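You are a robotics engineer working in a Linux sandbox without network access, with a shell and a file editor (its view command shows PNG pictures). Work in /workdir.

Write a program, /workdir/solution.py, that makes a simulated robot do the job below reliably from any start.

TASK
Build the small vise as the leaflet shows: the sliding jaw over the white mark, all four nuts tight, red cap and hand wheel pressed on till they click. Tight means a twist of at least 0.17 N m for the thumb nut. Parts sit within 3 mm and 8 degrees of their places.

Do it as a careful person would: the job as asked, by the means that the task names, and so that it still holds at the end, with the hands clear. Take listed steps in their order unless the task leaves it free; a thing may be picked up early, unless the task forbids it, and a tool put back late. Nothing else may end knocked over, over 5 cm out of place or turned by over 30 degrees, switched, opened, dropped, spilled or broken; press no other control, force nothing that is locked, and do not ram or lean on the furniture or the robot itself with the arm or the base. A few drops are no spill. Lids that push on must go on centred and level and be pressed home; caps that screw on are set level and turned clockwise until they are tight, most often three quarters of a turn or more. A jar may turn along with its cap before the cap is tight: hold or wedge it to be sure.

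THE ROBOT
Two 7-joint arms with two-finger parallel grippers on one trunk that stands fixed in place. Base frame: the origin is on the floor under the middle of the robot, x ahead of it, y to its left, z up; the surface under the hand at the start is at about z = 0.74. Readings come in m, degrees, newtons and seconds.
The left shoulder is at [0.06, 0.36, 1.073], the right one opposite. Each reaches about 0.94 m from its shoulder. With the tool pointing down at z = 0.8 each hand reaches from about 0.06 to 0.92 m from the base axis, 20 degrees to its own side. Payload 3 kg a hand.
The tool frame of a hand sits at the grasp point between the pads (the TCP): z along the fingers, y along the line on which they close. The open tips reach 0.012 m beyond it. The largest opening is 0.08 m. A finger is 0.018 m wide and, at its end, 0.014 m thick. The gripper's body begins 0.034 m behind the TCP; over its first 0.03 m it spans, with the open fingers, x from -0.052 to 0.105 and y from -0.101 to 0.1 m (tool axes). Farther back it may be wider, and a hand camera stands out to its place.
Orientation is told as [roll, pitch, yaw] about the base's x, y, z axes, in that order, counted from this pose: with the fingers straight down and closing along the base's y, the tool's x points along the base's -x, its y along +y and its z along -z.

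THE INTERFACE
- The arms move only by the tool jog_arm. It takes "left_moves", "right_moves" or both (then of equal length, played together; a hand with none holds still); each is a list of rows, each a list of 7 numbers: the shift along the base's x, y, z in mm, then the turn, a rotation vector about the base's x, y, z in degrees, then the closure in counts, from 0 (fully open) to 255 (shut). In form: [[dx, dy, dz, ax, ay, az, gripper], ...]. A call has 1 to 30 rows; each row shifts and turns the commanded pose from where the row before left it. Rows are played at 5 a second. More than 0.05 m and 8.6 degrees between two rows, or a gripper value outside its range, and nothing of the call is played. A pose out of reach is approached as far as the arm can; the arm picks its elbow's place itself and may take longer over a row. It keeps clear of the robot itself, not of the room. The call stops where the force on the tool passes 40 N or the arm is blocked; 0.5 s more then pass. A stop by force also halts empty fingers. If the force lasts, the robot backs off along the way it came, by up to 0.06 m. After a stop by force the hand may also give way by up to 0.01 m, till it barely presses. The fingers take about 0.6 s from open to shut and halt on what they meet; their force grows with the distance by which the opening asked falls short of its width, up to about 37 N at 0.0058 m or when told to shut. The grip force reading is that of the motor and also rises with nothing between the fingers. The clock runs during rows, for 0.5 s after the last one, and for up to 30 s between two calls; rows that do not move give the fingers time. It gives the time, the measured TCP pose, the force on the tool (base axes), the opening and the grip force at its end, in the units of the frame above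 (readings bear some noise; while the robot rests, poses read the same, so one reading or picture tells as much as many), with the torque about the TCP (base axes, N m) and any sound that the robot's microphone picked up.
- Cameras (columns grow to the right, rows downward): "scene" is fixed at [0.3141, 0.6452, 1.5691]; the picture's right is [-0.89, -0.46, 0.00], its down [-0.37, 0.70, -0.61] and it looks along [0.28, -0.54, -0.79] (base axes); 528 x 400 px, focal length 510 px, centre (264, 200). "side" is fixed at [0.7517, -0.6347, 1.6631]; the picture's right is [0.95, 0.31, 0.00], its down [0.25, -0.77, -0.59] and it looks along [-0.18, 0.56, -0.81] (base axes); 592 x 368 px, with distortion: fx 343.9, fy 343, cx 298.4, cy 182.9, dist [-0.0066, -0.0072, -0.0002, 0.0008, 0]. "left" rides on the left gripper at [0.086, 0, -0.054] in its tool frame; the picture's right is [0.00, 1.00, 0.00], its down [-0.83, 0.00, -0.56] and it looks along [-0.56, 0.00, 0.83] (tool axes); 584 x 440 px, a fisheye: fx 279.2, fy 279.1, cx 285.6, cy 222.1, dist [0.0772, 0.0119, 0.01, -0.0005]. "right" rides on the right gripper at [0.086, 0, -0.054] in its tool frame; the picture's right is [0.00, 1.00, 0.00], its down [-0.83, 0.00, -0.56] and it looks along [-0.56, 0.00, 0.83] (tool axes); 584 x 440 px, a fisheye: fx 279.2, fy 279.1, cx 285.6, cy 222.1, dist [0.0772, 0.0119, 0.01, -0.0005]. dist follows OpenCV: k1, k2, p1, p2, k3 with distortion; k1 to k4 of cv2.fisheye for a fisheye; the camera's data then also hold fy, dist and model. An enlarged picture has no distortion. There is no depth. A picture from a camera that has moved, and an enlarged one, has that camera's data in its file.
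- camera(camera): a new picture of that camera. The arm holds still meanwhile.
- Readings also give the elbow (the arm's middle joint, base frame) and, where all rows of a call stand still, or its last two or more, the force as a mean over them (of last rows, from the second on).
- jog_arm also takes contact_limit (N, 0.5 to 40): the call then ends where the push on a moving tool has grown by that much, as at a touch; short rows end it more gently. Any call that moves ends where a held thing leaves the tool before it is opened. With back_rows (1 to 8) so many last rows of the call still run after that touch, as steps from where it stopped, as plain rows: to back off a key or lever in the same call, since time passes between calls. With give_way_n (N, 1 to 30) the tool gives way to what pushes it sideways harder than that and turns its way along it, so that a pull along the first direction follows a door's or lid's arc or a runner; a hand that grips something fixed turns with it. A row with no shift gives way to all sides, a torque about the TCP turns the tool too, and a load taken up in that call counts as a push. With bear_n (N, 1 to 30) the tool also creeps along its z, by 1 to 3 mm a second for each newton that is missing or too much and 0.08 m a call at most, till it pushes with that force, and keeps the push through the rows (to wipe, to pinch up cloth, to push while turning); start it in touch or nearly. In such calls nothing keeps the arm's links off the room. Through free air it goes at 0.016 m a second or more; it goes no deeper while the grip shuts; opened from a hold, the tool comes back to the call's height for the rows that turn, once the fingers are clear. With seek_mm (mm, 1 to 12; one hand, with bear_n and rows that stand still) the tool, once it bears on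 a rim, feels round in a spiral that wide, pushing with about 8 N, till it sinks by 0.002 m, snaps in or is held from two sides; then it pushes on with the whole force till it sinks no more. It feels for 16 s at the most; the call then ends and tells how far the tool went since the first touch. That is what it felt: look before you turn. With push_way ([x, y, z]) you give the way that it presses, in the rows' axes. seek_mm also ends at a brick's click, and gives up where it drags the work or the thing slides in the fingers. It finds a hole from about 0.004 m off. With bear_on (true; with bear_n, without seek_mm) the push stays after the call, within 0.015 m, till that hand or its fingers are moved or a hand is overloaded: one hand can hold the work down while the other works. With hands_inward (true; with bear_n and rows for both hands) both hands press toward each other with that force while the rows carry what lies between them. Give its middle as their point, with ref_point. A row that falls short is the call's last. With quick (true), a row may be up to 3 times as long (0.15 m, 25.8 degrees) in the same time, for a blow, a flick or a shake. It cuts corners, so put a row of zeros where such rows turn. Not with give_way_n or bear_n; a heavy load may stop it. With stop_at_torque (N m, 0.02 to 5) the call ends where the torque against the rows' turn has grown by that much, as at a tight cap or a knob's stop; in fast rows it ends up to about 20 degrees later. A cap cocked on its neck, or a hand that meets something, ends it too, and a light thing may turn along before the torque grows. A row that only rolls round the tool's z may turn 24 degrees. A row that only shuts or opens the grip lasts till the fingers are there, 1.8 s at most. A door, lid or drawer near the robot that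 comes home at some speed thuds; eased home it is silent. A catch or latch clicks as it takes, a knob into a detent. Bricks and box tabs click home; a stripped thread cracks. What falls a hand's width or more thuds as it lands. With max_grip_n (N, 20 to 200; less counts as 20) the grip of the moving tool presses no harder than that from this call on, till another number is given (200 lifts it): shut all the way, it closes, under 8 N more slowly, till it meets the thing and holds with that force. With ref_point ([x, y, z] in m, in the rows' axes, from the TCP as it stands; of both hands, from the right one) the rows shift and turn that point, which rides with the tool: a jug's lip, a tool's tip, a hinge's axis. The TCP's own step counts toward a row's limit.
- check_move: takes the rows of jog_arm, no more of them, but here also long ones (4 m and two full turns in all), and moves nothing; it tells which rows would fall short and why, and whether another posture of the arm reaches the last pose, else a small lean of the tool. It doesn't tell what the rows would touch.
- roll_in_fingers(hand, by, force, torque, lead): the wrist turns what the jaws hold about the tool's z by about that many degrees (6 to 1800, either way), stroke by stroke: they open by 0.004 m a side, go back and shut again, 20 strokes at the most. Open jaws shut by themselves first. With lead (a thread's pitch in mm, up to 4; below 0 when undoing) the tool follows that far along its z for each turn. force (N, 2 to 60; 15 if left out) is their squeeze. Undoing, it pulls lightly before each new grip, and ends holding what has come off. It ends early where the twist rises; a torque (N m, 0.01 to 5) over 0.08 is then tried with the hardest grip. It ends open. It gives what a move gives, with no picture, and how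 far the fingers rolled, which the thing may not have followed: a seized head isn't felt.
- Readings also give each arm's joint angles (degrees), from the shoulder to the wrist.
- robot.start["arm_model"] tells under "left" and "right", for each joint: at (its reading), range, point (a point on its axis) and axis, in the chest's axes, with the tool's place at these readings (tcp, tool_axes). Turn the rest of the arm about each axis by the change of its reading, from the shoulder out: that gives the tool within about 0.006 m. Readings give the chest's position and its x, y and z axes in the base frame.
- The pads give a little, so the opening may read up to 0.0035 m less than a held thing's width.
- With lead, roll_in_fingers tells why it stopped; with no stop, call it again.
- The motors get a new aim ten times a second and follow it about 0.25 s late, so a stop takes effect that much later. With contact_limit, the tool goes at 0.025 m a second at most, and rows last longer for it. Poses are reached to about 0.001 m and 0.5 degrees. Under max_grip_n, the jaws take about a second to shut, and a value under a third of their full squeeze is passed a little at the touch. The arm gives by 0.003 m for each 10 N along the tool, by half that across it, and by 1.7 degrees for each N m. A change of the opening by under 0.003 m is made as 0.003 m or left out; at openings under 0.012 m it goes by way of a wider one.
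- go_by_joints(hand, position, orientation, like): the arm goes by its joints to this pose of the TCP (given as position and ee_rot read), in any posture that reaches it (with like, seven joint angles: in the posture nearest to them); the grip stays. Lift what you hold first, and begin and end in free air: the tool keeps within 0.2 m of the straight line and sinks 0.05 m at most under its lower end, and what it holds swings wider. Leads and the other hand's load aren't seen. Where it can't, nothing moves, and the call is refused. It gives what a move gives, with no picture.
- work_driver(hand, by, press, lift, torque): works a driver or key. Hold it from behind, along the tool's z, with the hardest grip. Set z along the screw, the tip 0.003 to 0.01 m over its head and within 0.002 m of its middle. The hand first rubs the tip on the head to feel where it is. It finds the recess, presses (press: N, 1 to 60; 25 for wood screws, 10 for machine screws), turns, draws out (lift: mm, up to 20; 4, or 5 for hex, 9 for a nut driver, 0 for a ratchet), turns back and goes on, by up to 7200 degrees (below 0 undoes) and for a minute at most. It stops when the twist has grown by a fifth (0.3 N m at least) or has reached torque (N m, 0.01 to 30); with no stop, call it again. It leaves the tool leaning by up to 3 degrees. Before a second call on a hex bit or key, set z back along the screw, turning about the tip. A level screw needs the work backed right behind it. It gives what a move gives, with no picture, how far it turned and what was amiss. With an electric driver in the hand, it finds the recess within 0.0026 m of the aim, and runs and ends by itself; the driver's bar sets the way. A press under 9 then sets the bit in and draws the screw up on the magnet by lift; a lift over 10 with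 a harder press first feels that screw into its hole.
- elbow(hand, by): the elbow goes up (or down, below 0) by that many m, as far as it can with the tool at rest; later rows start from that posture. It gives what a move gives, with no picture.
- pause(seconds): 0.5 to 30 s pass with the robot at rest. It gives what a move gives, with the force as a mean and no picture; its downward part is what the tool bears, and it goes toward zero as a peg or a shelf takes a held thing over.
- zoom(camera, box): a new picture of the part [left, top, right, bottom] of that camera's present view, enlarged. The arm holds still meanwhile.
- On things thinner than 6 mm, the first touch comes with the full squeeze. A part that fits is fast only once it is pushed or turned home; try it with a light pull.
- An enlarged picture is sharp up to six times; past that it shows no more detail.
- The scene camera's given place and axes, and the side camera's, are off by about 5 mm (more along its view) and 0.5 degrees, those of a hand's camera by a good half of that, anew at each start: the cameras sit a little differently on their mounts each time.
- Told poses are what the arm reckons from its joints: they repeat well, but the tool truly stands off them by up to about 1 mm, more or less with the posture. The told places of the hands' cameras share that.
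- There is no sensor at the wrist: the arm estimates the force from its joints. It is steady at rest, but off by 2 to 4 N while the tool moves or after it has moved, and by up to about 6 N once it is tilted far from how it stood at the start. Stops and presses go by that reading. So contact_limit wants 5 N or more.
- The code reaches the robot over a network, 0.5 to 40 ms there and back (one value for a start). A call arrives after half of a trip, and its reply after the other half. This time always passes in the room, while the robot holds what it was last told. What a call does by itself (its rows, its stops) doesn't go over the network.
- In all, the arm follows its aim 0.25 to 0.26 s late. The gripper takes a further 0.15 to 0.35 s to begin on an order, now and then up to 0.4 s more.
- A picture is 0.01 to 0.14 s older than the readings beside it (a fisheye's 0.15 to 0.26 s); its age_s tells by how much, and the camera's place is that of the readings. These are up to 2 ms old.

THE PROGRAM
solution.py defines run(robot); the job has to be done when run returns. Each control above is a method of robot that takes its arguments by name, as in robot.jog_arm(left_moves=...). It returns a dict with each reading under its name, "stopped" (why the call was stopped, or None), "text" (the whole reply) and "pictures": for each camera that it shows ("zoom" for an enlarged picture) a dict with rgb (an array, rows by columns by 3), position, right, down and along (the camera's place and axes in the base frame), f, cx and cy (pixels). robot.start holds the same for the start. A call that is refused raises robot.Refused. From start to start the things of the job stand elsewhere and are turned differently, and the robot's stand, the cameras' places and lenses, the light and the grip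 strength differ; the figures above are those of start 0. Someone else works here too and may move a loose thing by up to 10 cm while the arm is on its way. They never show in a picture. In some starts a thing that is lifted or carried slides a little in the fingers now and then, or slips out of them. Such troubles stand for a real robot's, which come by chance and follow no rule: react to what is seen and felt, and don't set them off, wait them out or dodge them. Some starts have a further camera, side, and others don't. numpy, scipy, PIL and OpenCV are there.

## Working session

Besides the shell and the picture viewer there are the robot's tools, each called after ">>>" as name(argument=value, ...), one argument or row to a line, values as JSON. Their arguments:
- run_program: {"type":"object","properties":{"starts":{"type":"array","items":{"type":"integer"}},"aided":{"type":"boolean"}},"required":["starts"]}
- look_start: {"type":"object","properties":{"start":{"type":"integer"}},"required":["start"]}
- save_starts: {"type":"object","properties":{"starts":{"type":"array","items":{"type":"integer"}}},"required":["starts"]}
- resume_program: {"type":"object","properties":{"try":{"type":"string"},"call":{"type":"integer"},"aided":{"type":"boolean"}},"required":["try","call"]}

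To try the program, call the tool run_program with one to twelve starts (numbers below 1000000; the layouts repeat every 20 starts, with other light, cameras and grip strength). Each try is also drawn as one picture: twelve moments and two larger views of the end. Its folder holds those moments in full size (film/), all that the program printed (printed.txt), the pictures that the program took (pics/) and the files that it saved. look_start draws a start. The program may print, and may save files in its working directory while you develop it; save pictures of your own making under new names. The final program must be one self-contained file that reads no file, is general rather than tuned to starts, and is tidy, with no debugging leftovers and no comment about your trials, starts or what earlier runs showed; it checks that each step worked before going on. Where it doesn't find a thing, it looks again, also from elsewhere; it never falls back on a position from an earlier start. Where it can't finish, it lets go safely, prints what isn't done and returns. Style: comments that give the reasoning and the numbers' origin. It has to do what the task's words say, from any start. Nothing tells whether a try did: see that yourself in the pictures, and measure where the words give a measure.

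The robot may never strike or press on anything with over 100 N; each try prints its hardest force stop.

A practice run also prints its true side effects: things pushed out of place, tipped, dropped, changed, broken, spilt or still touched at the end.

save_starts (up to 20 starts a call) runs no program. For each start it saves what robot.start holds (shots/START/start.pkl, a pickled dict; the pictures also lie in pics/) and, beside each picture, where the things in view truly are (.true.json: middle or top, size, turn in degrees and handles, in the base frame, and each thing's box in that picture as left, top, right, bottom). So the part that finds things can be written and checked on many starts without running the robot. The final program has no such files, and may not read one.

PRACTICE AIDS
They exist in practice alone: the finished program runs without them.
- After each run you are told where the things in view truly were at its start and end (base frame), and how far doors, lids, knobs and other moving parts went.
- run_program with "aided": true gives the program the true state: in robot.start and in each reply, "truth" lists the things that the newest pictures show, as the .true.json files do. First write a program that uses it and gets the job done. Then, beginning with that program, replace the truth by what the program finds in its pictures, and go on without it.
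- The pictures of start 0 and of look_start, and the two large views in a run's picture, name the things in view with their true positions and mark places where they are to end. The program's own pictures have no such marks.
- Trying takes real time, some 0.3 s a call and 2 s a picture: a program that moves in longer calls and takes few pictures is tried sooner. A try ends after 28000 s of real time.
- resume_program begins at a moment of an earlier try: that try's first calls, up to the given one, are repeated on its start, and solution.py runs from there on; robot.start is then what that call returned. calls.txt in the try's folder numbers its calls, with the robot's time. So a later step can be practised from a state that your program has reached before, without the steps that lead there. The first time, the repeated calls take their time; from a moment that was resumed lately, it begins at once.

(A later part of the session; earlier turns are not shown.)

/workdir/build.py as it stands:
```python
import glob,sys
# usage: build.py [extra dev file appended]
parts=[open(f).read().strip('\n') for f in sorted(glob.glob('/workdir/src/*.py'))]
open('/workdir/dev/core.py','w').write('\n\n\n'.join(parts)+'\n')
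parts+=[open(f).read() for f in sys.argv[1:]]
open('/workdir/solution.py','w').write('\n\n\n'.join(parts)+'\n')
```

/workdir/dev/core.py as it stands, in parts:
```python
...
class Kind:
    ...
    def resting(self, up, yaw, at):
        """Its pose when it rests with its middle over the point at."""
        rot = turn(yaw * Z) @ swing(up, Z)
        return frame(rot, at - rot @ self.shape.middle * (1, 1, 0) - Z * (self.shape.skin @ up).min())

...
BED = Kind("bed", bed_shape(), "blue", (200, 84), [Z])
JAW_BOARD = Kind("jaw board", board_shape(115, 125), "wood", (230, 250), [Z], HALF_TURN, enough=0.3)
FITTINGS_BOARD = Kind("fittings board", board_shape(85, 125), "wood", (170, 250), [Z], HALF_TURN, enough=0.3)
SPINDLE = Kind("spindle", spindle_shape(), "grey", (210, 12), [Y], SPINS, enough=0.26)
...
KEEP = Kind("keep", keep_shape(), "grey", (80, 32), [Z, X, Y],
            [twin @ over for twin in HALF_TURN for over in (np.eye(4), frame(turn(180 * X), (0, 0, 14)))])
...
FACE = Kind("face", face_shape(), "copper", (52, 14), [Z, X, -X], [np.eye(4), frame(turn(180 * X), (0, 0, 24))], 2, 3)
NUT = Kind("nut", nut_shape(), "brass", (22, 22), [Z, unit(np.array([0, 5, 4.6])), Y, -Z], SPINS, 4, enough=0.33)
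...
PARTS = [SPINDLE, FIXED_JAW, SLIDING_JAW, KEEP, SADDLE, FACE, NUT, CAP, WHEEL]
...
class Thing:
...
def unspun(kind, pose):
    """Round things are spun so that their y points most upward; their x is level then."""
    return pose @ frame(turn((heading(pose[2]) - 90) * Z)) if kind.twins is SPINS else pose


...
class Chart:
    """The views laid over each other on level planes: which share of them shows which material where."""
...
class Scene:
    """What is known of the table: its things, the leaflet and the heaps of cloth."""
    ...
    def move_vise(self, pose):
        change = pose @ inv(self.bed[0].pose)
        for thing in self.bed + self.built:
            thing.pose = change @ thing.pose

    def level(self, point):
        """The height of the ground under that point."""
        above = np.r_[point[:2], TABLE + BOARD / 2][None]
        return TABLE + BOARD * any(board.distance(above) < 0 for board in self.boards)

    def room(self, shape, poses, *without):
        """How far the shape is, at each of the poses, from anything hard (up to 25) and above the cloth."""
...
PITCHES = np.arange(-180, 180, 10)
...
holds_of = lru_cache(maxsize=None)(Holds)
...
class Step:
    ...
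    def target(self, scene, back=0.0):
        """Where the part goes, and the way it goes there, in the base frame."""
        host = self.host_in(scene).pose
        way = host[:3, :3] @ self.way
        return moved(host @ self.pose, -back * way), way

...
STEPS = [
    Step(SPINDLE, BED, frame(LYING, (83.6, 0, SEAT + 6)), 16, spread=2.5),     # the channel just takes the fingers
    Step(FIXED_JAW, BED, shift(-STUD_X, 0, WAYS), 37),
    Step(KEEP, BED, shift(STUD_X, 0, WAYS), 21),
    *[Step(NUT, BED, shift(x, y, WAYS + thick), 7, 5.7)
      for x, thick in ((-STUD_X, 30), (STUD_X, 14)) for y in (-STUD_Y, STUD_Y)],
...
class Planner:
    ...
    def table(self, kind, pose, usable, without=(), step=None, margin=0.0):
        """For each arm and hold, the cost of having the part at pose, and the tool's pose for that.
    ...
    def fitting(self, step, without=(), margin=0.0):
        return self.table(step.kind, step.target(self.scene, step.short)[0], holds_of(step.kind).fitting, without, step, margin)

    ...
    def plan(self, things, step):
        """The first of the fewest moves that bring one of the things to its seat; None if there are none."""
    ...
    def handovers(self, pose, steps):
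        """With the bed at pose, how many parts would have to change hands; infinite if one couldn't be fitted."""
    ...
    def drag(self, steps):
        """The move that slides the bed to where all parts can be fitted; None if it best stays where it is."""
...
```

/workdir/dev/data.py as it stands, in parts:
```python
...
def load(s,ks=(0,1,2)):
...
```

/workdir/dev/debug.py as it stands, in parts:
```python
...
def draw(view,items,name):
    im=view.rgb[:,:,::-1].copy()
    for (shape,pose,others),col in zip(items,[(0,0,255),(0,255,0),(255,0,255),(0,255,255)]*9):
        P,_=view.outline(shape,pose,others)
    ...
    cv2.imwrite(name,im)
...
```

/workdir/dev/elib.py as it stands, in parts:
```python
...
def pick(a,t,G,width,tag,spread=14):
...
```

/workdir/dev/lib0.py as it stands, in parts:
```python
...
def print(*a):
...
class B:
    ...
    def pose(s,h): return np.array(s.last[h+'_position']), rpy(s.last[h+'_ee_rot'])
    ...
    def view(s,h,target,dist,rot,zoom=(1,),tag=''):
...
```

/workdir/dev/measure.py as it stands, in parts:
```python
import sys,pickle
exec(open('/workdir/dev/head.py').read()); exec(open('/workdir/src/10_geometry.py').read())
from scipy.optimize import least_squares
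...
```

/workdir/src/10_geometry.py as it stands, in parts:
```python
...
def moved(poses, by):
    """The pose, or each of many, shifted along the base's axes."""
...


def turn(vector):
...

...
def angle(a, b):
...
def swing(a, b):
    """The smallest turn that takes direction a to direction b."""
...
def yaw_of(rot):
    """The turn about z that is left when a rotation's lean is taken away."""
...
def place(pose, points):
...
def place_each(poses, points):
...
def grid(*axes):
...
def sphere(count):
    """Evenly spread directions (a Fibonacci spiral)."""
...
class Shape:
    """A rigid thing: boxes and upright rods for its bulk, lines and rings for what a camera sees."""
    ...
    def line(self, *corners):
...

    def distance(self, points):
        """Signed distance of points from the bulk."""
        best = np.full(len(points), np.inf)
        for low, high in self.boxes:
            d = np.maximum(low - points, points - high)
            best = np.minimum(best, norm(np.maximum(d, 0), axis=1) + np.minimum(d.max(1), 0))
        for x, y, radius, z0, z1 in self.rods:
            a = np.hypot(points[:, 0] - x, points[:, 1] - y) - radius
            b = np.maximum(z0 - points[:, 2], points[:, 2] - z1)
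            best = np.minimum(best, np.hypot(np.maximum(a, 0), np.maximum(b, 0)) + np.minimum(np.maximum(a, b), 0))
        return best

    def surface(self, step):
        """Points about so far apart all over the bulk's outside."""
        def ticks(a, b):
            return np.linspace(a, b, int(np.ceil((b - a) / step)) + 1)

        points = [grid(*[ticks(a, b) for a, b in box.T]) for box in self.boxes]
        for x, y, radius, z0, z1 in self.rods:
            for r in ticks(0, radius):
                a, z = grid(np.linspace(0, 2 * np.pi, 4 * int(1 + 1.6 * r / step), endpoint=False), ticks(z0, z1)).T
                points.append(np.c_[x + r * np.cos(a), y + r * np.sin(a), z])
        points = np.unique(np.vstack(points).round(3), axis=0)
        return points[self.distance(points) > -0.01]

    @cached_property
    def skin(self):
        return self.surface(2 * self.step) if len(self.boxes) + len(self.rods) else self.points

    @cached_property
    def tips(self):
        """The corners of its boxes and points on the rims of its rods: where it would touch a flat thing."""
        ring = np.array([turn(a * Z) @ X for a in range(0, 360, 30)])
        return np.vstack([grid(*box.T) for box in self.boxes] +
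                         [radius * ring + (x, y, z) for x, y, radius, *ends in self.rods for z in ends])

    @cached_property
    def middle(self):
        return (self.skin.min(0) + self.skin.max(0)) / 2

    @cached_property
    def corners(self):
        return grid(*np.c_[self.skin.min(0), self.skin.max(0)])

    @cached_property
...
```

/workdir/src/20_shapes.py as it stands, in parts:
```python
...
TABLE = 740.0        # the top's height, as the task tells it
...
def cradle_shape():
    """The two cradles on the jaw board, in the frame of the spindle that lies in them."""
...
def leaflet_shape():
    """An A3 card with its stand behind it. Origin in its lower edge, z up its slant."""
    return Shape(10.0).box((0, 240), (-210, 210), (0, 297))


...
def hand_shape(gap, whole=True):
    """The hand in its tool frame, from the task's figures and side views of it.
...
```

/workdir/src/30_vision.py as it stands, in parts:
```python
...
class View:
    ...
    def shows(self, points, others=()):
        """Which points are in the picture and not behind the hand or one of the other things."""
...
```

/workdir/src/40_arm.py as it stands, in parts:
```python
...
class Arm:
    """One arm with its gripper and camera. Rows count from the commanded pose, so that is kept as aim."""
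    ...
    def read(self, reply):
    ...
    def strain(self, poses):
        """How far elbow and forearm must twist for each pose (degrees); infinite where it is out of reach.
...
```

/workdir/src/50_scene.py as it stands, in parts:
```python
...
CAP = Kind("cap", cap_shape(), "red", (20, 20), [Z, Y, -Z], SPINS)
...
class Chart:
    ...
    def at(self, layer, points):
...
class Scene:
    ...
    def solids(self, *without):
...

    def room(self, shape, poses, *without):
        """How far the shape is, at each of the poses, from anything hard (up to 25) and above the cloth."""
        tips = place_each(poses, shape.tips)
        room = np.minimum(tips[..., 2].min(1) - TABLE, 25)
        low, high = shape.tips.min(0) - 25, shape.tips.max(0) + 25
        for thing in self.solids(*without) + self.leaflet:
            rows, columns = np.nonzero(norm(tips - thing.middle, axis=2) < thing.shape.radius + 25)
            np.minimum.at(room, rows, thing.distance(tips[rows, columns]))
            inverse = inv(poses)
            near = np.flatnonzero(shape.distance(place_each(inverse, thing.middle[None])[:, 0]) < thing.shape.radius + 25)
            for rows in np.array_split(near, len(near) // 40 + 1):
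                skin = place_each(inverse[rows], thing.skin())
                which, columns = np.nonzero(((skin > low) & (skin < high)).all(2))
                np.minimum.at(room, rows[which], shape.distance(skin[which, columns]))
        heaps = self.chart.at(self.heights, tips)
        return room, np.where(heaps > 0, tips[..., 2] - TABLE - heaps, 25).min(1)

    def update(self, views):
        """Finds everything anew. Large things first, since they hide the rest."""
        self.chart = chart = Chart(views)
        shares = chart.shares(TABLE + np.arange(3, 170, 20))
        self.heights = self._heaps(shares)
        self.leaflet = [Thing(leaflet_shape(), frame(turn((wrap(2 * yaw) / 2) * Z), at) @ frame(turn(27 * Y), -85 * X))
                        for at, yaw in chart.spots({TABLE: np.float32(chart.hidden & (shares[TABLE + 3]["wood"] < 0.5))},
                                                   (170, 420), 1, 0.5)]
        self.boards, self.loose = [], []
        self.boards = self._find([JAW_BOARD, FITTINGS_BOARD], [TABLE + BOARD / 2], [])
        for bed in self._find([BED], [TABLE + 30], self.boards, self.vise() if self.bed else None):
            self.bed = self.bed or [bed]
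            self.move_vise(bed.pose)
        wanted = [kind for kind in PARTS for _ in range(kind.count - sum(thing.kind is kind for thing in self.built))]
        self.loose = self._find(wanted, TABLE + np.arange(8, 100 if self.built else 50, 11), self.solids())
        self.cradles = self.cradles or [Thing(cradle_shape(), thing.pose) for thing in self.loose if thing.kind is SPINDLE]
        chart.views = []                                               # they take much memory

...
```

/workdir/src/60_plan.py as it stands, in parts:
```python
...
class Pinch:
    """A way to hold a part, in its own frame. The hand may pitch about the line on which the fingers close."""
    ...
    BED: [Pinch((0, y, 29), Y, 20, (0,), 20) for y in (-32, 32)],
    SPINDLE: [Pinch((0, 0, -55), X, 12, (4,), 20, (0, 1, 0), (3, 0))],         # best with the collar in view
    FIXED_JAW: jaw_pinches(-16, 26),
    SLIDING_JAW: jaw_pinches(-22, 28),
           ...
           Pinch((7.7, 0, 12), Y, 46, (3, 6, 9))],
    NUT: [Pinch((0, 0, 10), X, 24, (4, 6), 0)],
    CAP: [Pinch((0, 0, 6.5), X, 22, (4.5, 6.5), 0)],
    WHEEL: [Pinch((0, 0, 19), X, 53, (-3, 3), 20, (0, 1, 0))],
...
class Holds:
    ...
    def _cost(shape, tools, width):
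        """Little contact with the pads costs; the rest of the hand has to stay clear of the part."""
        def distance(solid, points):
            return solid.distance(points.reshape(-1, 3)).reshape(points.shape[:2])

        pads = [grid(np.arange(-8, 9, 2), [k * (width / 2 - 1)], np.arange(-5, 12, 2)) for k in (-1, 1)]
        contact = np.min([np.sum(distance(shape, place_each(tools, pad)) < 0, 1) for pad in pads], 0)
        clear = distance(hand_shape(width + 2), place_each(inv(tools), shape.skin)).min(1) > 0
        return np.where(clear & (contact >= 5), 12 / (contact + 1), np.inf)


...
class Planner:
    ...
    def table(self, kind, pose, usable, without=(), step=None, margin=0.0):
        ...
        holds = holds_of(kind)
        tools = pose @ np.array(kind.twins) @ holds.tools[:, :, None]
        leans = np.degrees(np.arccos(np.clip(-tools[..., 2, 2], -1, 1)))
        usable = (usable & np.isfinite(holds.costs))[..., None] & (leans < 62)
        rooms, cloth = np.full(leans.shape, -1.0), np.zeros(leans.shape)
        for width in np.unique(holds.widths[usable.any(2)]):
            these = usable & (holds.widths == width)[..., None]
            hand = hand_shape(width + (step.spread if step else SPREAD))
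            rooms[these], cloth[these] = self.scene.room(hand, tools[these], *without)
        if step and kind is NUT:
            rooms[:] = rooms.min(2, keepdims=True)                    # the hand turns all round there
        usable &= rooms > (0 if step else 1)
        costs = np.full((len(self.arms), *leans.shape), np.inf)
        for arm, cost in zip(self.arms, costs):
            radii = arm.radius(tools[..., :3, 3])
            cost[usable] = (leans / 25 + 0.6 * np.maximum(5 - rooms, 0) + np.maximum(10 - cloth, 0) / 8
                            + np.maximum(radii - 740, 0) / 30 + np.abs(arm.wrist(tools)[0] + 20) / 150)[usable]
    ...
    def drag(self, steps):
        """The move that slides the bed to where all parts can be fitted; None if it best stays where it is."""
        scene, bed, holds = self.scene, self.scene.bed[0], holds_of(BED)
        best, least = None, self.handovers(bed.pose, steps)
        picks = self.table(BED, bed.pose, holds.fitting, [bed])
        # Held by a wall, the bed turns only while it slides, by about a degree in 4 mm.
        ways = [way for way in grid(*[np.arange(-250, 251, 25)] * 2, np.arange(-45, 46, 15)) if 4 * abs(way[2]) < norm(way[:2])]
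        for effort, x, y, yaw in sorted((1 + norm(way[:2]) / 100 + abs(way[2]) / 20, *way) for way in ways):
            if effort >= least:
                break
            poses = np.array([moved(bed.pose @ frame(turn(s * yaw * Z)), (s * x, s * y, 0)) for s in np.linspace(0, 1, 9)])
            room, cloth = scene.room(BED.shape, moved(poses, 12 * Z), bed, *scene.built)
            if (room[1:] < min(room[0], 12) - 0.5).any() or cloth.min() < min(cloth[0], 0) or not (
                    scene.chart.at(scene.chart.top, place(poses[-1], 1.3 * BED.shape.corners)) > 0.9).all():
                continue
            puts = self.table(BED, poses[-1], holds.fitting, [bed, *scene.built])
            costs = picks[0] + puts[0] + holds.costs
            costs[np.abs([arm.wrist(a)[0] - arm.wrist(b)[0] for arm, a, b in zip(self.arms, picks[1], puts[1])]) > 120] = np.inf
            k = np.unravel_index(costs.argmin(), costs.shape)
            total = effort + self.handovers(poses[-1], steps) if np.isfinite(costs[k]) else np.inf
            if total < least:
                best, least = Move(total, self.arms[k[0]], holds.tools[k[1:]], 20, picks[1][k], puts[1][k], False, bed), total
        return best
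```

```bash
cd /workdir/dev; export OMP_NUM_THREADS=1 OPENBLAS_NUM_THREADS=1; cat >> data.py <<'EOF'
class FakeRobot:
    def __init__(s,start): s.start=dict(start,pictures=pickle.load(open('/workdir/shots/0/start.pkl','rb'))['pictures'])
def scene_of(s):
    d=pickle.load(open(f'/workdir/pics/scene{s}.pkl','rb')); sc=Scene(); sc.chart=Chart.__new__(Chart); sc.chart.top=d['top']; sc.heights=d['heights']
    K={k.name:k for k in PARTS+[BED,JAW_BOARD,FITTINGS_BOARD]}
    for k in('bed','loose','boards','cradles','leaflet'):
        setattr(sc,k,[Thing(K[n].shape,p,K[n]) if n in K else Thing(cradle_shape() if k=='cradles' else leaflet_shape(),p) for n,p in d[k]])
    r=FakeRobot(d['start']); return sc,[Arm(r,'left'),Arm(r,'right')]
EOF
cat > c9.py <<'EOF'
from data import *
ims=[]
for s in (6,10,17):
    views,truth,_=load(s); sc,_=scene_of(s); L=sc.leaflet[0]; sh=Shape(5.).line((0,-210,0),(0,210,0),(0,210,297),(0,-210,297),(0,-210,0)); sh.edges=lambda eye:(sh.points,sh.tangents)
    vs=sorted(views,key=lambda v:-v.shows(place(L.pose,sh.points)).mean())[:4]; row=[]
    for v in vs: draw(v,[(sh,L.pose,())],'/tmp/x.png'); row.append(cv2.resize(cv2.imread('/tmp/x.png'),(400,400)))
    ims.append(np.hstack(row))
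cv2.imwrite('/workdir/pics/m.png',np.vstack(ims))
sc,_=scene_of(8); print([(x.middle,x.pose[2,:3]) for x in sc.loose if x.kind is FACE])
EOF
python c9.py
```

```text
[(array([481.4 , 208.95, 768.57]), array([0.  , 0.01, 1.  ])), (array([330.  ,  26.69, 748.75]), array([-1.  ,  0.09,  0.02]))]
```

View /workdir/pics/m.png

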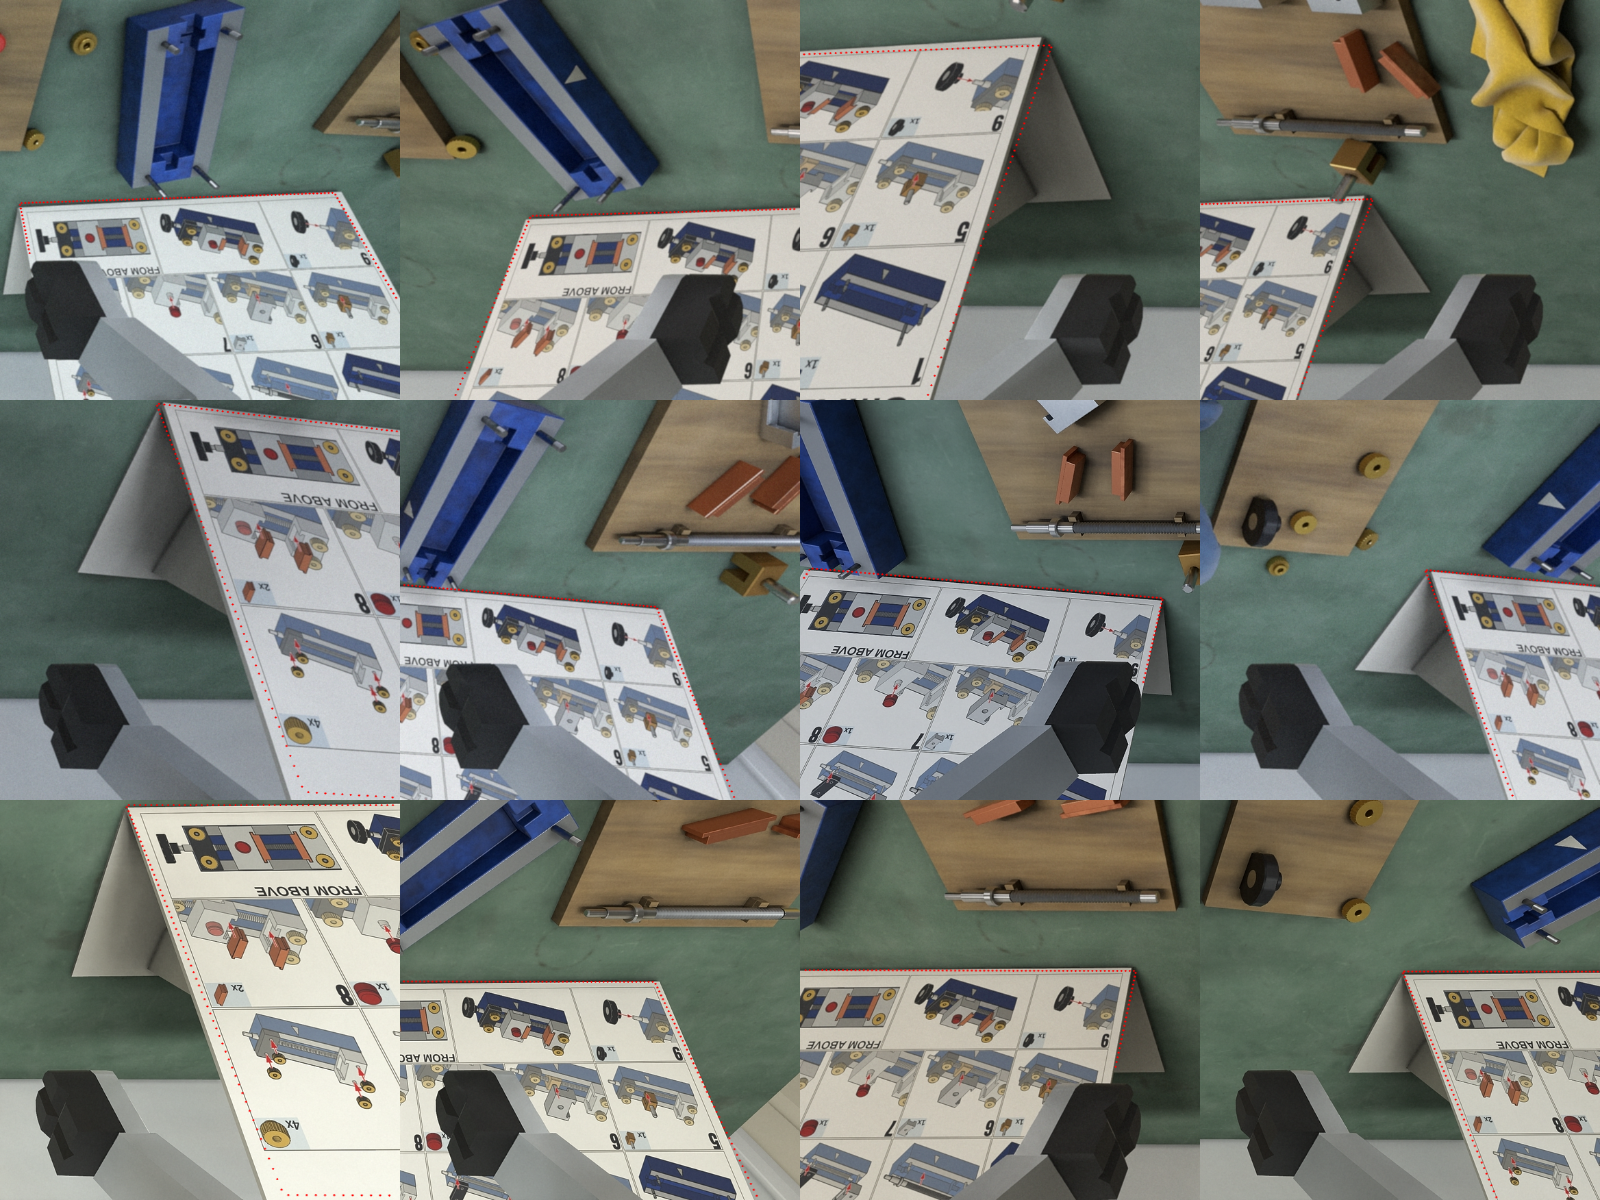

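```bash
cd /workdir && sed -i 's/return Shape(10.0).box((0, 240), (-210, 210), (0, 297))/return Shape(10.0).box((-6, 240), (-217, 217), (0, 303))/' src/20_shapes.py && python build.py && cd dev && cat > c11.py <<'EOF'
from data import *
import time
for s in map(int,sys.argv[1:]):
    sc,arms=scene_of(s); pl=Planner(sc,arms); t0=time.time(); out=[]
    h=pl.handovers(sc.bed[0].pose,STEPS); m=pl.drag(STEPS)
    if m:
        new=m.put@inv(m.hold); out.append(f"h{h:.1f} drag {m.arm.side[0]} {new[:2,3]-sc.bed[0].pose[:2,3]} {yaw_of(new@inv(sc.bed[0].pose)):.0f} c{m.cost:.1f}"); sc.move_vise(new)
    else: out.append(f'h{h:.1f}')
    out.append(f'{time.time()-t0:.0f}s')
    for st in STEPS:
        txt=st.kind.name[:4]
        for k in range(5):
            t1=time.time(); m=pl.plan([x for x in sc.loose if x.kind is st.kind],st)
            if m is None: txt+=' NONE'; break
            txt+=f" {m.arm.side[0]}{m.cost:.0f}"+(f"[{time.time()-t1:.0f}s]" if time.time()-t1>4 else '')
            if m.final: break
            p=m.put@inv(m.hold); p=unspun(st.kind,p)
            up=min(st.kind.ups,key=lambda u:min(angle((p@w)[:3,:3]@u,Z) for w in st.kind.twins)); w=min(st.kind.twins,key=lambda w:angle((p@w)[:3,:3]@up,Z)); p=p@w
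            mid=place(p,st.kind.shape.middle); txt+=f"({angle(m.pick[:3,2],-Z):.0f}>{angle(m.put[:3,2],-Z):.0f} t{angle(p[:3,:3]@up,Z):.0f})"
            m.thing.pose=st.kind.resting(up,yaw_of(p[:3,:3]@swing(up,Z).T),np.r_[mid[:2],sc.level(mid)])
        x=m.thing if m else [x for x in sc.loose if x.kind is st.kind][0]
        sc.loose.remove(x); x.pose=st.target(sc)[0]; sc.built.append(x); out.append(txt)
    print(s,f'{time.time()-t0:.0f}s',' | '.join(out),flush=True)
EOF
export OMP_NUM_THREADS=1 OPENBLAS_NUM_THREADS=1; (timeout 400 python c11.py 0 1 2 3 4 5 6 7 8 9 > /tmp/a.txt 2>&1 &) ; timeout 400 python c11.py 11 10 12 13 14 15 16 17 18 19 > /tmp/b.txt 2>&1; cat /tmp/a.txt /tmp/b.txt
```

```text
0 29s h1.0 | 12s | spin l4 | fixe l3 | keep r1 | nut r1 | nut r1 | nut r1 | nut r12[6s](9>13 t20) r4 | sadd l2 | slid r1 | cap r2 | face r3 | face l5 | whee r2
1 39s h0.0 | 10s | spin l7 | fixe l1 | keep l1 | nut l1 | nut r1 | nut NONE | nut NONE | sadd l1 | slid l2 | cap r2 | face l3 | face l6 | whee r1
2 52s h0.0 | 9s | spin l7 | fixe l1 | keep r2 | nut r1 | nut r1 | nut l8 | nut r11[33s](28>20 t20) r1 | sadd l1 | slid l2 | cap r4 | face l3 | face l6 | whee r3
3 22s h1.0 | 10s | spin l6 | fixe l3 | keep r2 | nut r1 | nut r2 | nut r1 | nut r1 | sadd l2 | slid r2 | cap r2 | face l4 | face l6(1>0 t0) r5 | whee r1
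4 182s h0.0 | 16s | spin l7 | fixe l1 | keep r2 | nut r1 | nut l1 | nut r4[117s](27>10 t10) l0 | nut l10[37s](30>13 t0) r5 | sadd l1 | slid l2 | cap r2 | face l3 | face l6 | whee r1
5 66s h0.0 | 10s | spin l5 | fixe l1 | keep l1 | nut l1 | nut r1 | nut NONE | nut NONE | sadd r1 | slid r2 | cap r4 | face l3 | face l6 | whee r2
11 21s h0.0 | 12s | spin l5 | fixe r4 | keep r1 | nut r1 | nut r1 | nut r1 | nut l1 | sadd l1 | slid r2 | cap l2 | face l3 | face l6 | whee r1
10 26s hinf drag l [-25.   0.] 0 c1.2 | 6s | spin l5 | fixe l1 | keep NONE | nut l1 | nut r1 | nut r5 | nut NONE | sadd l1 | slid l2 | cap r2 | face l2 | face l6 | whee r4
12 54s h0.0 | 9s | spin NONE | fixe l1 | keep l2 | nut r1 | nut r1 | nut l8 | nut r11[34s](12>40 t10) l1 | sadd l1 | slid l4 | cap r3 | face l2 | face l6 | whee r1
13 33s h0.0 | 9s | spin l8 | fixe r3 | keep l2 | nut r1[5s] | nut r1 | nut l7 | nut NONE | sadd l1 | slid l2 | cap r2 | face l4 | face l14(11>10 t0) r5 | whee r1
14 41s hinf drag r [-50. -25.] -0 c1.6 | 30s | spin l5 | fixe l1 | keep r3 | nut r1 | nut r1 | nut r1 | nut r2 | sadd l1 | slid l2 | cap r2 | face l7 | face l7 | whee r9
15 87s h0.0 | 10s | spin l5 | fixe l1 | keep l2 | nut r1 | nut r3 | nut r11[51s](20>17 t10) r5 | nut NONE | sadd l1 | slid l2 | cap r2 | face l2 | face l8(0>0 t0) l6 | whee r6
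16 100s h1.0 | 9s | spin l4 | fixe r2 | keep r1 | nut r1 | nut r1 | nut r9[54s](10>33 t0) l5 | nut r11[28s](11>23 t10) l7 | sadd l2 | slid r2 | cap r2 | face r4 | face l6 | whee r2
```

```bash
pkill -f c11.py; cd /workdir/dev; export OMP_NUM_THREADS=1 OPENBLAS_NUM_THREADS=1; cat > c9.py <<'EOF'
from data import *
import cProfile,pstats
sc,arms=scene_of(1); pl=Planner(sc,arms); H=holds_of(NUT); print(H.costs[:,18:28])
for x in sc.loose:
    if x.kind is NUT: print(x.middle,angle(x.pose[:3,2],Z))
for up in NUT.ups:
    P=NUT.resting(up,30,np.array([350,-50,740.])); print(up,P[:3,3])
    for v in range(2):
        T=P@H.tools[v]; lean=np.array([angle(t[:3,2],-Z) for t in T]); k=lean<62
        print(' ',PITCHES[k],'\n ',sc.room(hand_shape(33),T[k])[0],'\n ',arms[1].strain(T[k]))
pr=cProfile.Profile(); pr.runcall(pl.table,NUT,P,True); pstats.Stats(pr).sort_stats('cumtime').print_stats(10)
for s,kind in ((10,KEEP),(12,SPINDLE)):
    sc,arms=scene_of(s); pl=Planner(sc,arms); x=[x for x in sc.loose if x.kind is kind][0]; H=holds_of(kind); st=[t for t in STEPS if t.kind is kind][0]
    print(kind.name,x.middle,yaw_of(x.pose),angle(x.pose[:3,2],Z),sc.bed[0].middle,yaw_of(sc.bed[0].pose)); print(pl.table(kind,x.pose,True,[x])[0][...,15:22]); print(pl.fitting(st,[x])[0][...,15:22])
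    print(sc.room(hand_shape(H.widths[0,0]+9),x.pose@H.tools[:,18],x), [(y.kind.name,y.middle) for y in sc.loose if norm(y.middle-x.middle)<90])
EOF
python c9.py | cut -c1-170
```

```text
[[0.46 0.46 0.52 0.48 0.48 0.48 0.48 0.5  0.46 0.46]
 [0.9  0.9  0.93 0.88 0.88 0.88 0.88 0.9  0.9  0.9 ]
 [0.46 0.46 0.52 0.48 0.48 0.48 0.48 0.5  0.46 0.46]
 [0.9  0.9  0.93 0.88 0.88 0.88 0.88 0.9  0.9  0.9 ]]
[ 396.19 -143.89  748.67] 2.0169681867698
[ 603.36 -312.07  763.65] 2.0353758248401492
[ 612.24 -131.95  750.94] 47.17979324668308
[ 564.01 -136.34  751.65] 47.74713391346551
[0. 0. 1.] [350. -50. 740.]
  [-60 -50 -40 -30 -20 -10   0  10  20  30  40  50  60] 
  [-54.8  -36.49 -16.77   1.07   2.15   3.48   5.     3.48   2.15   1.07   0.26  -0.26 -11.09] 
  [63.93 61.7  57.86 51.38 40.09 21.68  0.01 24.44 41.74 53.65 58.74 59.9  58.08]
  [-60 -50 -40 -30 -20 -10   0  10  20  30  40  50  60] 
  [-53.8  -35.2  -15.24   2.8    4.03   5.45   7.     5.45   4.03   2.8    1.79   1.02 -11.09] 
  [64.06 61.87 58.09 51.7  40.47 21.95  0.01 24.26 41.38 53.28 58.24 59.37 57.58]
[0.   0.74 0.68] [347.24 -45.22 745.45]
  [-100  -90  -80  -70  -60  -50  -40  -30  -20  -10    0   10] 
  [-39.22 -19.81   0.57   4.06   5.33   6.8    6.08   4.7    3.54   2.66   2.06  -6.64] 
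  [62.49 59.2  53.67 43.97 26.91  5.41 18.19 36.95 50.93 57.09 59.18 58.  ]
  [-100  -90  -80  -70  -60  -50  -40  -30  -20  -10    0   10] 
  [-38.01 -18.34   2.25   5.91   7.28   8.8    8.06   6.6    5.32   4.25   3.41  -6.64] 
  [62.65 59.41 53.96 44.35 27.25  5.36 18.07 36.58 50.59 56.63 58.64 57.49]
[0. 1. 0.] [346.25 -43.5  752.  ]
  [-150 -140 -130 -120 -110 -100  -90  -80  -70  -60  -50  -40  -30] 
  [-52.8  -34.49 -14.77   3.07   4.15   5.48   7.     5.48   4.15   3.07   2.26   1.74 -10.6 ] 
  [63.92 61.74 57.97 51.57 40.31 21.98  0.01 24.28 41.26 53.07 57.95 59.05 57.24]
  [-150 -140 -130 -120 -110 -100  -90  -80  -70  -60  -50  -40  -30] 
  [-51.8  -33.2  -13.24   4.8    6.03   7.45   9.     7.45   6.03   4.8    3.79   2.51 -10.6 ] 
  [64.05 61.91 58.2  51.89 40.69 22.25  0.01 24.09 40.88 52.7  57.44 58.52 56.76]
[-0. -0. -1.] [350. -50. 755.]
  [-180 -170 -160 -150 -140 -130 -120  120  130  140  150  160  170] 
  [ -0.    -1.52  -2.85  -3.93  -4.74  -5.26 -13.03 -59.8  -41.49 -21.77 -12.29  -2.85  -1.52] 
  [ 0.01 15.58 20.05 25.32 29.9  32.65 33.4  58.92 60.78 59.55 54.31 42.55 24.87]
  [-180 -170 -160 -150 -140 -130 -120  120  130  140  150  160  170] 
  [  2.     0.45  -0.97  -2.2   -3.21  -3.98 -12.03 -58.8  -40.2  -20.24 -11.15  -0.97   0.45] 
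  [ 0.01 15.42 19.86 25.11 29.72 32.37 33.18 58.57 60.3  59.1  53.99 42.22 24.7 ]
         171162 function calls in 1.654 seconds

   Ordered by: cumulative time
   List reduced from 184 to 10 due to restriction <10>

   ncalls  tottime  percall  cumtime  percall filename:lineno(function)
        1    0.001    0.001    1.654    1.654 /workdir/dev/core.py:1215(table)
        1    0.114    0.114    1.480    1.480 /workdir/dev/core.py:994(room)
      104    0.255    0.002    1.098    0.011 /workdir/dev/core.py:191(distance)
     4008    0.932    0.000    0.932    0.000 {method 'reduce' of 'numpy.ufunc' objects}
     1159    0.001    0.000    0.576    0.000 {method 'max' of 'numpy.ndarray' objects}
        6    0.033    0.006    0.171    0.028 /workdir/dev/core.py:671(strain)
       68    0.000    0.000    0.073    0.001 {method 'all' of 'numpy.ndarray' objects}


keep [334.67 219.58 747.61] 8.052329681541579 2.2551765557388785 [534.01  29.12 779.09] -13.686764865071734
[[[inf inf inf inf inf inf inf]
  [inf inf inf inf inf inf inf]
  [inf inf inf inf inf inf inf]
  [inf inf inf inf inf inf inf]
  [inf inf inf inf inf inf inf]
  [inf inf inf inf inf inf inf]
  [inf inf inf inf inf inf inf]
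  [inf inf inf inf inf inf inf]
  [inf inf inf inf inf inf inf]
  [inf inf inf inf inf inf inf]]

 [[inf inf inf inf inf inf inf]
  [inf inf inf inf inf inf inf]
  [inf inf inf inf inf inf inf]
  [inf inf inf inf inf inf inf]
  [inf inf inf inf inf inf inf]
  [inf inf inf inf inf inf inf]
  [inf inf inf inf inf inf inf]
  [inf inf inf inf inf inf inf]
  [inf inf inf inf inf inf inf]
  [inf inf inf inf inf inf inf]]]
[[[inf inf inf inf inf inf inf]
  [inf inf inf inf inf inf inf]
  [inf inf inf inf inf inf inf]
  [inf inf inf inf inf inf inf]
  [inf inf inf inf inf inf inf]
  [inf inf inf inf inf inf inf]
  [inf inf inf inf inf inf inf]
  [inf inf inf inf inf inf inf]
  [inf inf inf inf inf inf inf]
  [inf inf inf inf inf inf inf]]

 [[inf inf inf inf inf inf inf]
  [inf inf inf inf inf inf inf]
  [inf inf inf inf inf inf inf]
  [inf inf inf inf inf inf inf]
  [inf inf inf inf inf inf inf]
  [inf inf inf inf inf inf inf]
  [inf inf inf inf inf inf inf]
  [inf inf inf inf inf inf inf]
  [inf inf inf inf inf inf inf]
  [inf inf inf inf inf inf inf]]]
(array([ -4.82,  -6.78,  -4.42,  -4.82,  -6.78,  -4.42, -92.86, -92.55, -92.86, -92.55]), array([25., 25., 25., 25., 25., 25., 25., 25., 25., 25.])) [('keep', array([334.
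spindle [618.57 212.58 769.65] -1.5031825384584399 90.11092783508629 [508.73 -80.05 779.47] -142.3912492044901
[[[inf inf inf inf inf inf inf]
  [inf inf inf inf inf inf inf]]

 [[inf inf inf inf inf inf inf]
  [inf inf inf inf inf inf inf]]]
[[[ inf  inf 4.01 3.36 4.03 4.72  inf]
  [ inf 4.92 4.22 3.56 4.21 4.84  inf]]

 [[ inf  inf 4.38 3.97 4.47 5.36  inf]
  [ inf 4.35 3.46 2.96 3.37 3.78  inf]]]
(array([-0.62, -0.62]), array([25., 25.])) [('sliding jaw', array([676.06, 233.88, 755.91])), ('saddle', array([569.79, 148.32, 789.7 ])), ('spindle', array([618.57, 212.
```

```bash
cd /workdir && python - <<'EOF'
p='src/10_geometry.py'; s=open(p).read()
old=s[s.index("    def distance(self, points):"):s.index("    def surface(")]
new='''    def distance(self, points):
        """Signed distance of points from the bulk; beside edges it comes out a little short."""
        x, y, z = np.float32(points).T.copy()
        best = np.full(x.shape, np.inf, np.float32)
        for (x0, y0, z0), (x1, y1, z1) in self.boxes.tolist():
            level = np.maximum(np.maximum(x0 - x, x - x1), np.maximum(y0 - y, y - y1))
            best = np.minimum(best, np.maximum(level, np.maximum(z0 - z, z - z1)))
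        for cx, cy, radius, z0, z1 in self.rods.tolist():
            level = np.sqrt((x - cx) ** 2 + (y - cy) ** 2) - radius
            best = np.minimum(best, np.maximum(level, np.maximum(z0 - z, z - z1)))
        return best.T

'''
s=s.replace(old,new)
open(p,'w').write(s)
p='src/50_scene.py'; s=open(p).read()
old=s[s.index("    def room(self"):s.index("    def update(self")]
new='''    def room(self, shape, poses, without=(), most=5.0):
        """How far the shape is, at each of the poses, from anything hard (up to most), and how high over cloth."""
        tips, inverse = place_each(poses, shape.tips), inv(poses)
        room = np.minimum(tips[..., 2].min(1) - TABLE, most)
        for thing in self.solids(*without) + self.leaflet:
            near = shape.distance(place_each(inverse, thing.middle[None])[:, 0]) < thing.shape.radius + most
            near = np.flatnonzero(near & (room > -3))
            skin = thing.skin()
            for rows in np.array_split(near, len(near) // 20 + 1) if len(near) else ():
                room[rows] = np.minimum(room[rows], thing.distance(tips[rows]).min(1))
                if thing not in self.boards + self.leaflet:            # these are flat, so the tips meet them first
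                    room[rows] = np.minimum(room[rows], shape.distance(place_each(inverse[rows], skin)).min(1))
        heaps = self.chart.at(self.heights, tips)
        return room, np.where(heaps > 0, tips[..., 2] - TABLE - heaps, 25).min(1)

'''
s=s.replace(old,new)
open(p,'w').write(s)
p='src/10_geometry.py'; s=open(p).read()
old=s[s.index("    @cached_property\n    def tips"):s.index("    @cached_property\n    def middle")]
new='''    @cached_property
    def tips(self):
        """Points along the edges of its boxes and the rims of its rods: where it would touch a flat thing."""
        ring = np.array([turn(a * Z) @ X for a in range(0, 360, 30)])
        points = [radius * ring + (x, y, z) for x, y, radius, *ends in self.rods for z in ends]
        for box in self.boxes:
            for k in range(3):
                ticks = np.linspace(*box[:, k], int(2 + np.sqrt(np.ptp(box[:, k])) / 2.5))
                points.append(grid(*[ticks if i == k else box[:, i] for i in range(3)]))
        return np.unique(np.vstack(points), axis=0)

'''
s=s.replace(old,new)
open(p,'w').write(s)
p='src/60_plan.py'; s=open(p).read()
s=s.replace("self.scene.room(hand, tools[these], *without)","self.scene.room(hand, tools[these], without)")
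s=s.replace("scene.room(BED.shape, moved(poses, 12 * Z), bed, *scene.built)","scene.room(BED.shape, moved(poses, 12 * Z), [bed, *scene.built], 12)")
s=s.replace('''        def distance(solid, points):
            return solid.distance(points.reshape(-1, 3)).reshape(points.shape[:2])

''','').replace("distance(shape, place_each(tools, pad))","shape.distance(place_each(tools, pad))").replace("distance(hand_shape(width + 2), place_each(inv(tools), shape.skin))","hand_shape(width + 2).distance(place_each(inv(tools), shape.skin))")
s=s.replace("    SPINDLE: [Pinch((0, 0, -55), X, 12, (4,), 20, (0, 1, 0), (3, 0))],         # best with the collar in view\n","""    # The spindle is best held at its balance point, with its collar in view.
    SPINDLE: [Pinch((0, 0, z), X, 12, (4,), 20, (0, 1, 0), (3 + abs(z + 55) / 10, abs(z + 55) / 10)) for z in (-38, -55, -75, -95)],
""")
s=s.replace("    NUT: [Pinch((0, 0, 10), X, 24, (4, 6), 0)],","    NUT: [Pinch((0, 0, 10), X, 24, (4, 6), 0, costs=(0,)), Pinch((0, 0, 5), X, 24, (4, 7), costs=(0,)),\n          Pinch((0, 0, 7.5), Z, 15, (3,), above=(0, 1, 0), costs=(0,))],")
s=s.replace("    CAP: [Pinch((0, 0, 6.5), X, 22, (4.5, 6.5), 0)],","    CAP: [Pinch((0, 0, 6.5), X, 22, (4.5, 6.5), 0, costs=(0,)), Pinch((0, 0, 9), X, 22, (5, 8), costs=(0,)),\n          Pinch((0, 0, 7), Z, 14, (3,), above=(0, 1, 0), costs=(0,))],")
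open(p,'w').write(s)
EOF
python build.py; cd dev; cat >> data.py <<'EOF'
def plot(sc,box=(200,950,-620,620),k=1.):
    W,Hh=int((box[3]-box[2])*k),int((box[1]-box[0])*k); im=np.full((Hh,W,3),40,np.uint8)
    px=lambda p:np.int32(np.c_[(box[3]-p[...,1])*k,(box[1]-p[...,0])*k])
    g=grid(box[1]-np.arange(Hh)/k,box[3]-np.arange(W)/k,[0]); im[sc.chart.at(sc.chart.top,g).reshape(Hh,W)>.5]=(80,110,80)
    h=sc.chart.at(sc.heights,g).reshape(Hh,W); im[h>0]=np.uint8(np.c_[80+h[h>0],60+0*h[h>0],40+0*h[h>0]])
    col=dict(wood=(70,110,150),blue=(200,60,0),grey=(170,170,170),brass=(0,200,230),copper=(40,90,220),red=(0,0,255))
    for x in sc.leaflet: cv2.polylines(im,[px(place(x.pose,[(0,-210,0),(0,210,0),(0,210,297),(0,-210,297)]))],True,(255,255,255))
    for x in sc.boards+sc.bed+sc.built+sc.loose:
        for pts in [grid(*b.T) for b in x.shape.boxes]+[np.vstack([r*sphere(1)*0+np.array([r*turn(a*Z)@X for a in range(0,360,30)])+(a,b,z) for z in e]) for a,b,r,*e in x.shape.rods]:
            hull=cv2.convexHull(px(place(x.pose,pts))); cv2.fillConvexPoly(im,hull,col[x.kind.material]); cv2.polylines(im,[hull],True,(0,0,0))
    return im
EOF
python - <<'EOF'
from data import *
ims=[]
for s in range(20):
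    sc,_=scene_of(s); im=plot(sc,(230,900,-560,520),.46); cv2.putText(im,str(s),(5,20),0,.7,(255,255,255),2); ims.append(im)
cv2.imwrite('/workdir/pics/m.png',np.vstack([np.hstack(ims[k:k+4]) for k in range(0,20,4)]))
EOF
```

```text
(no output)
```

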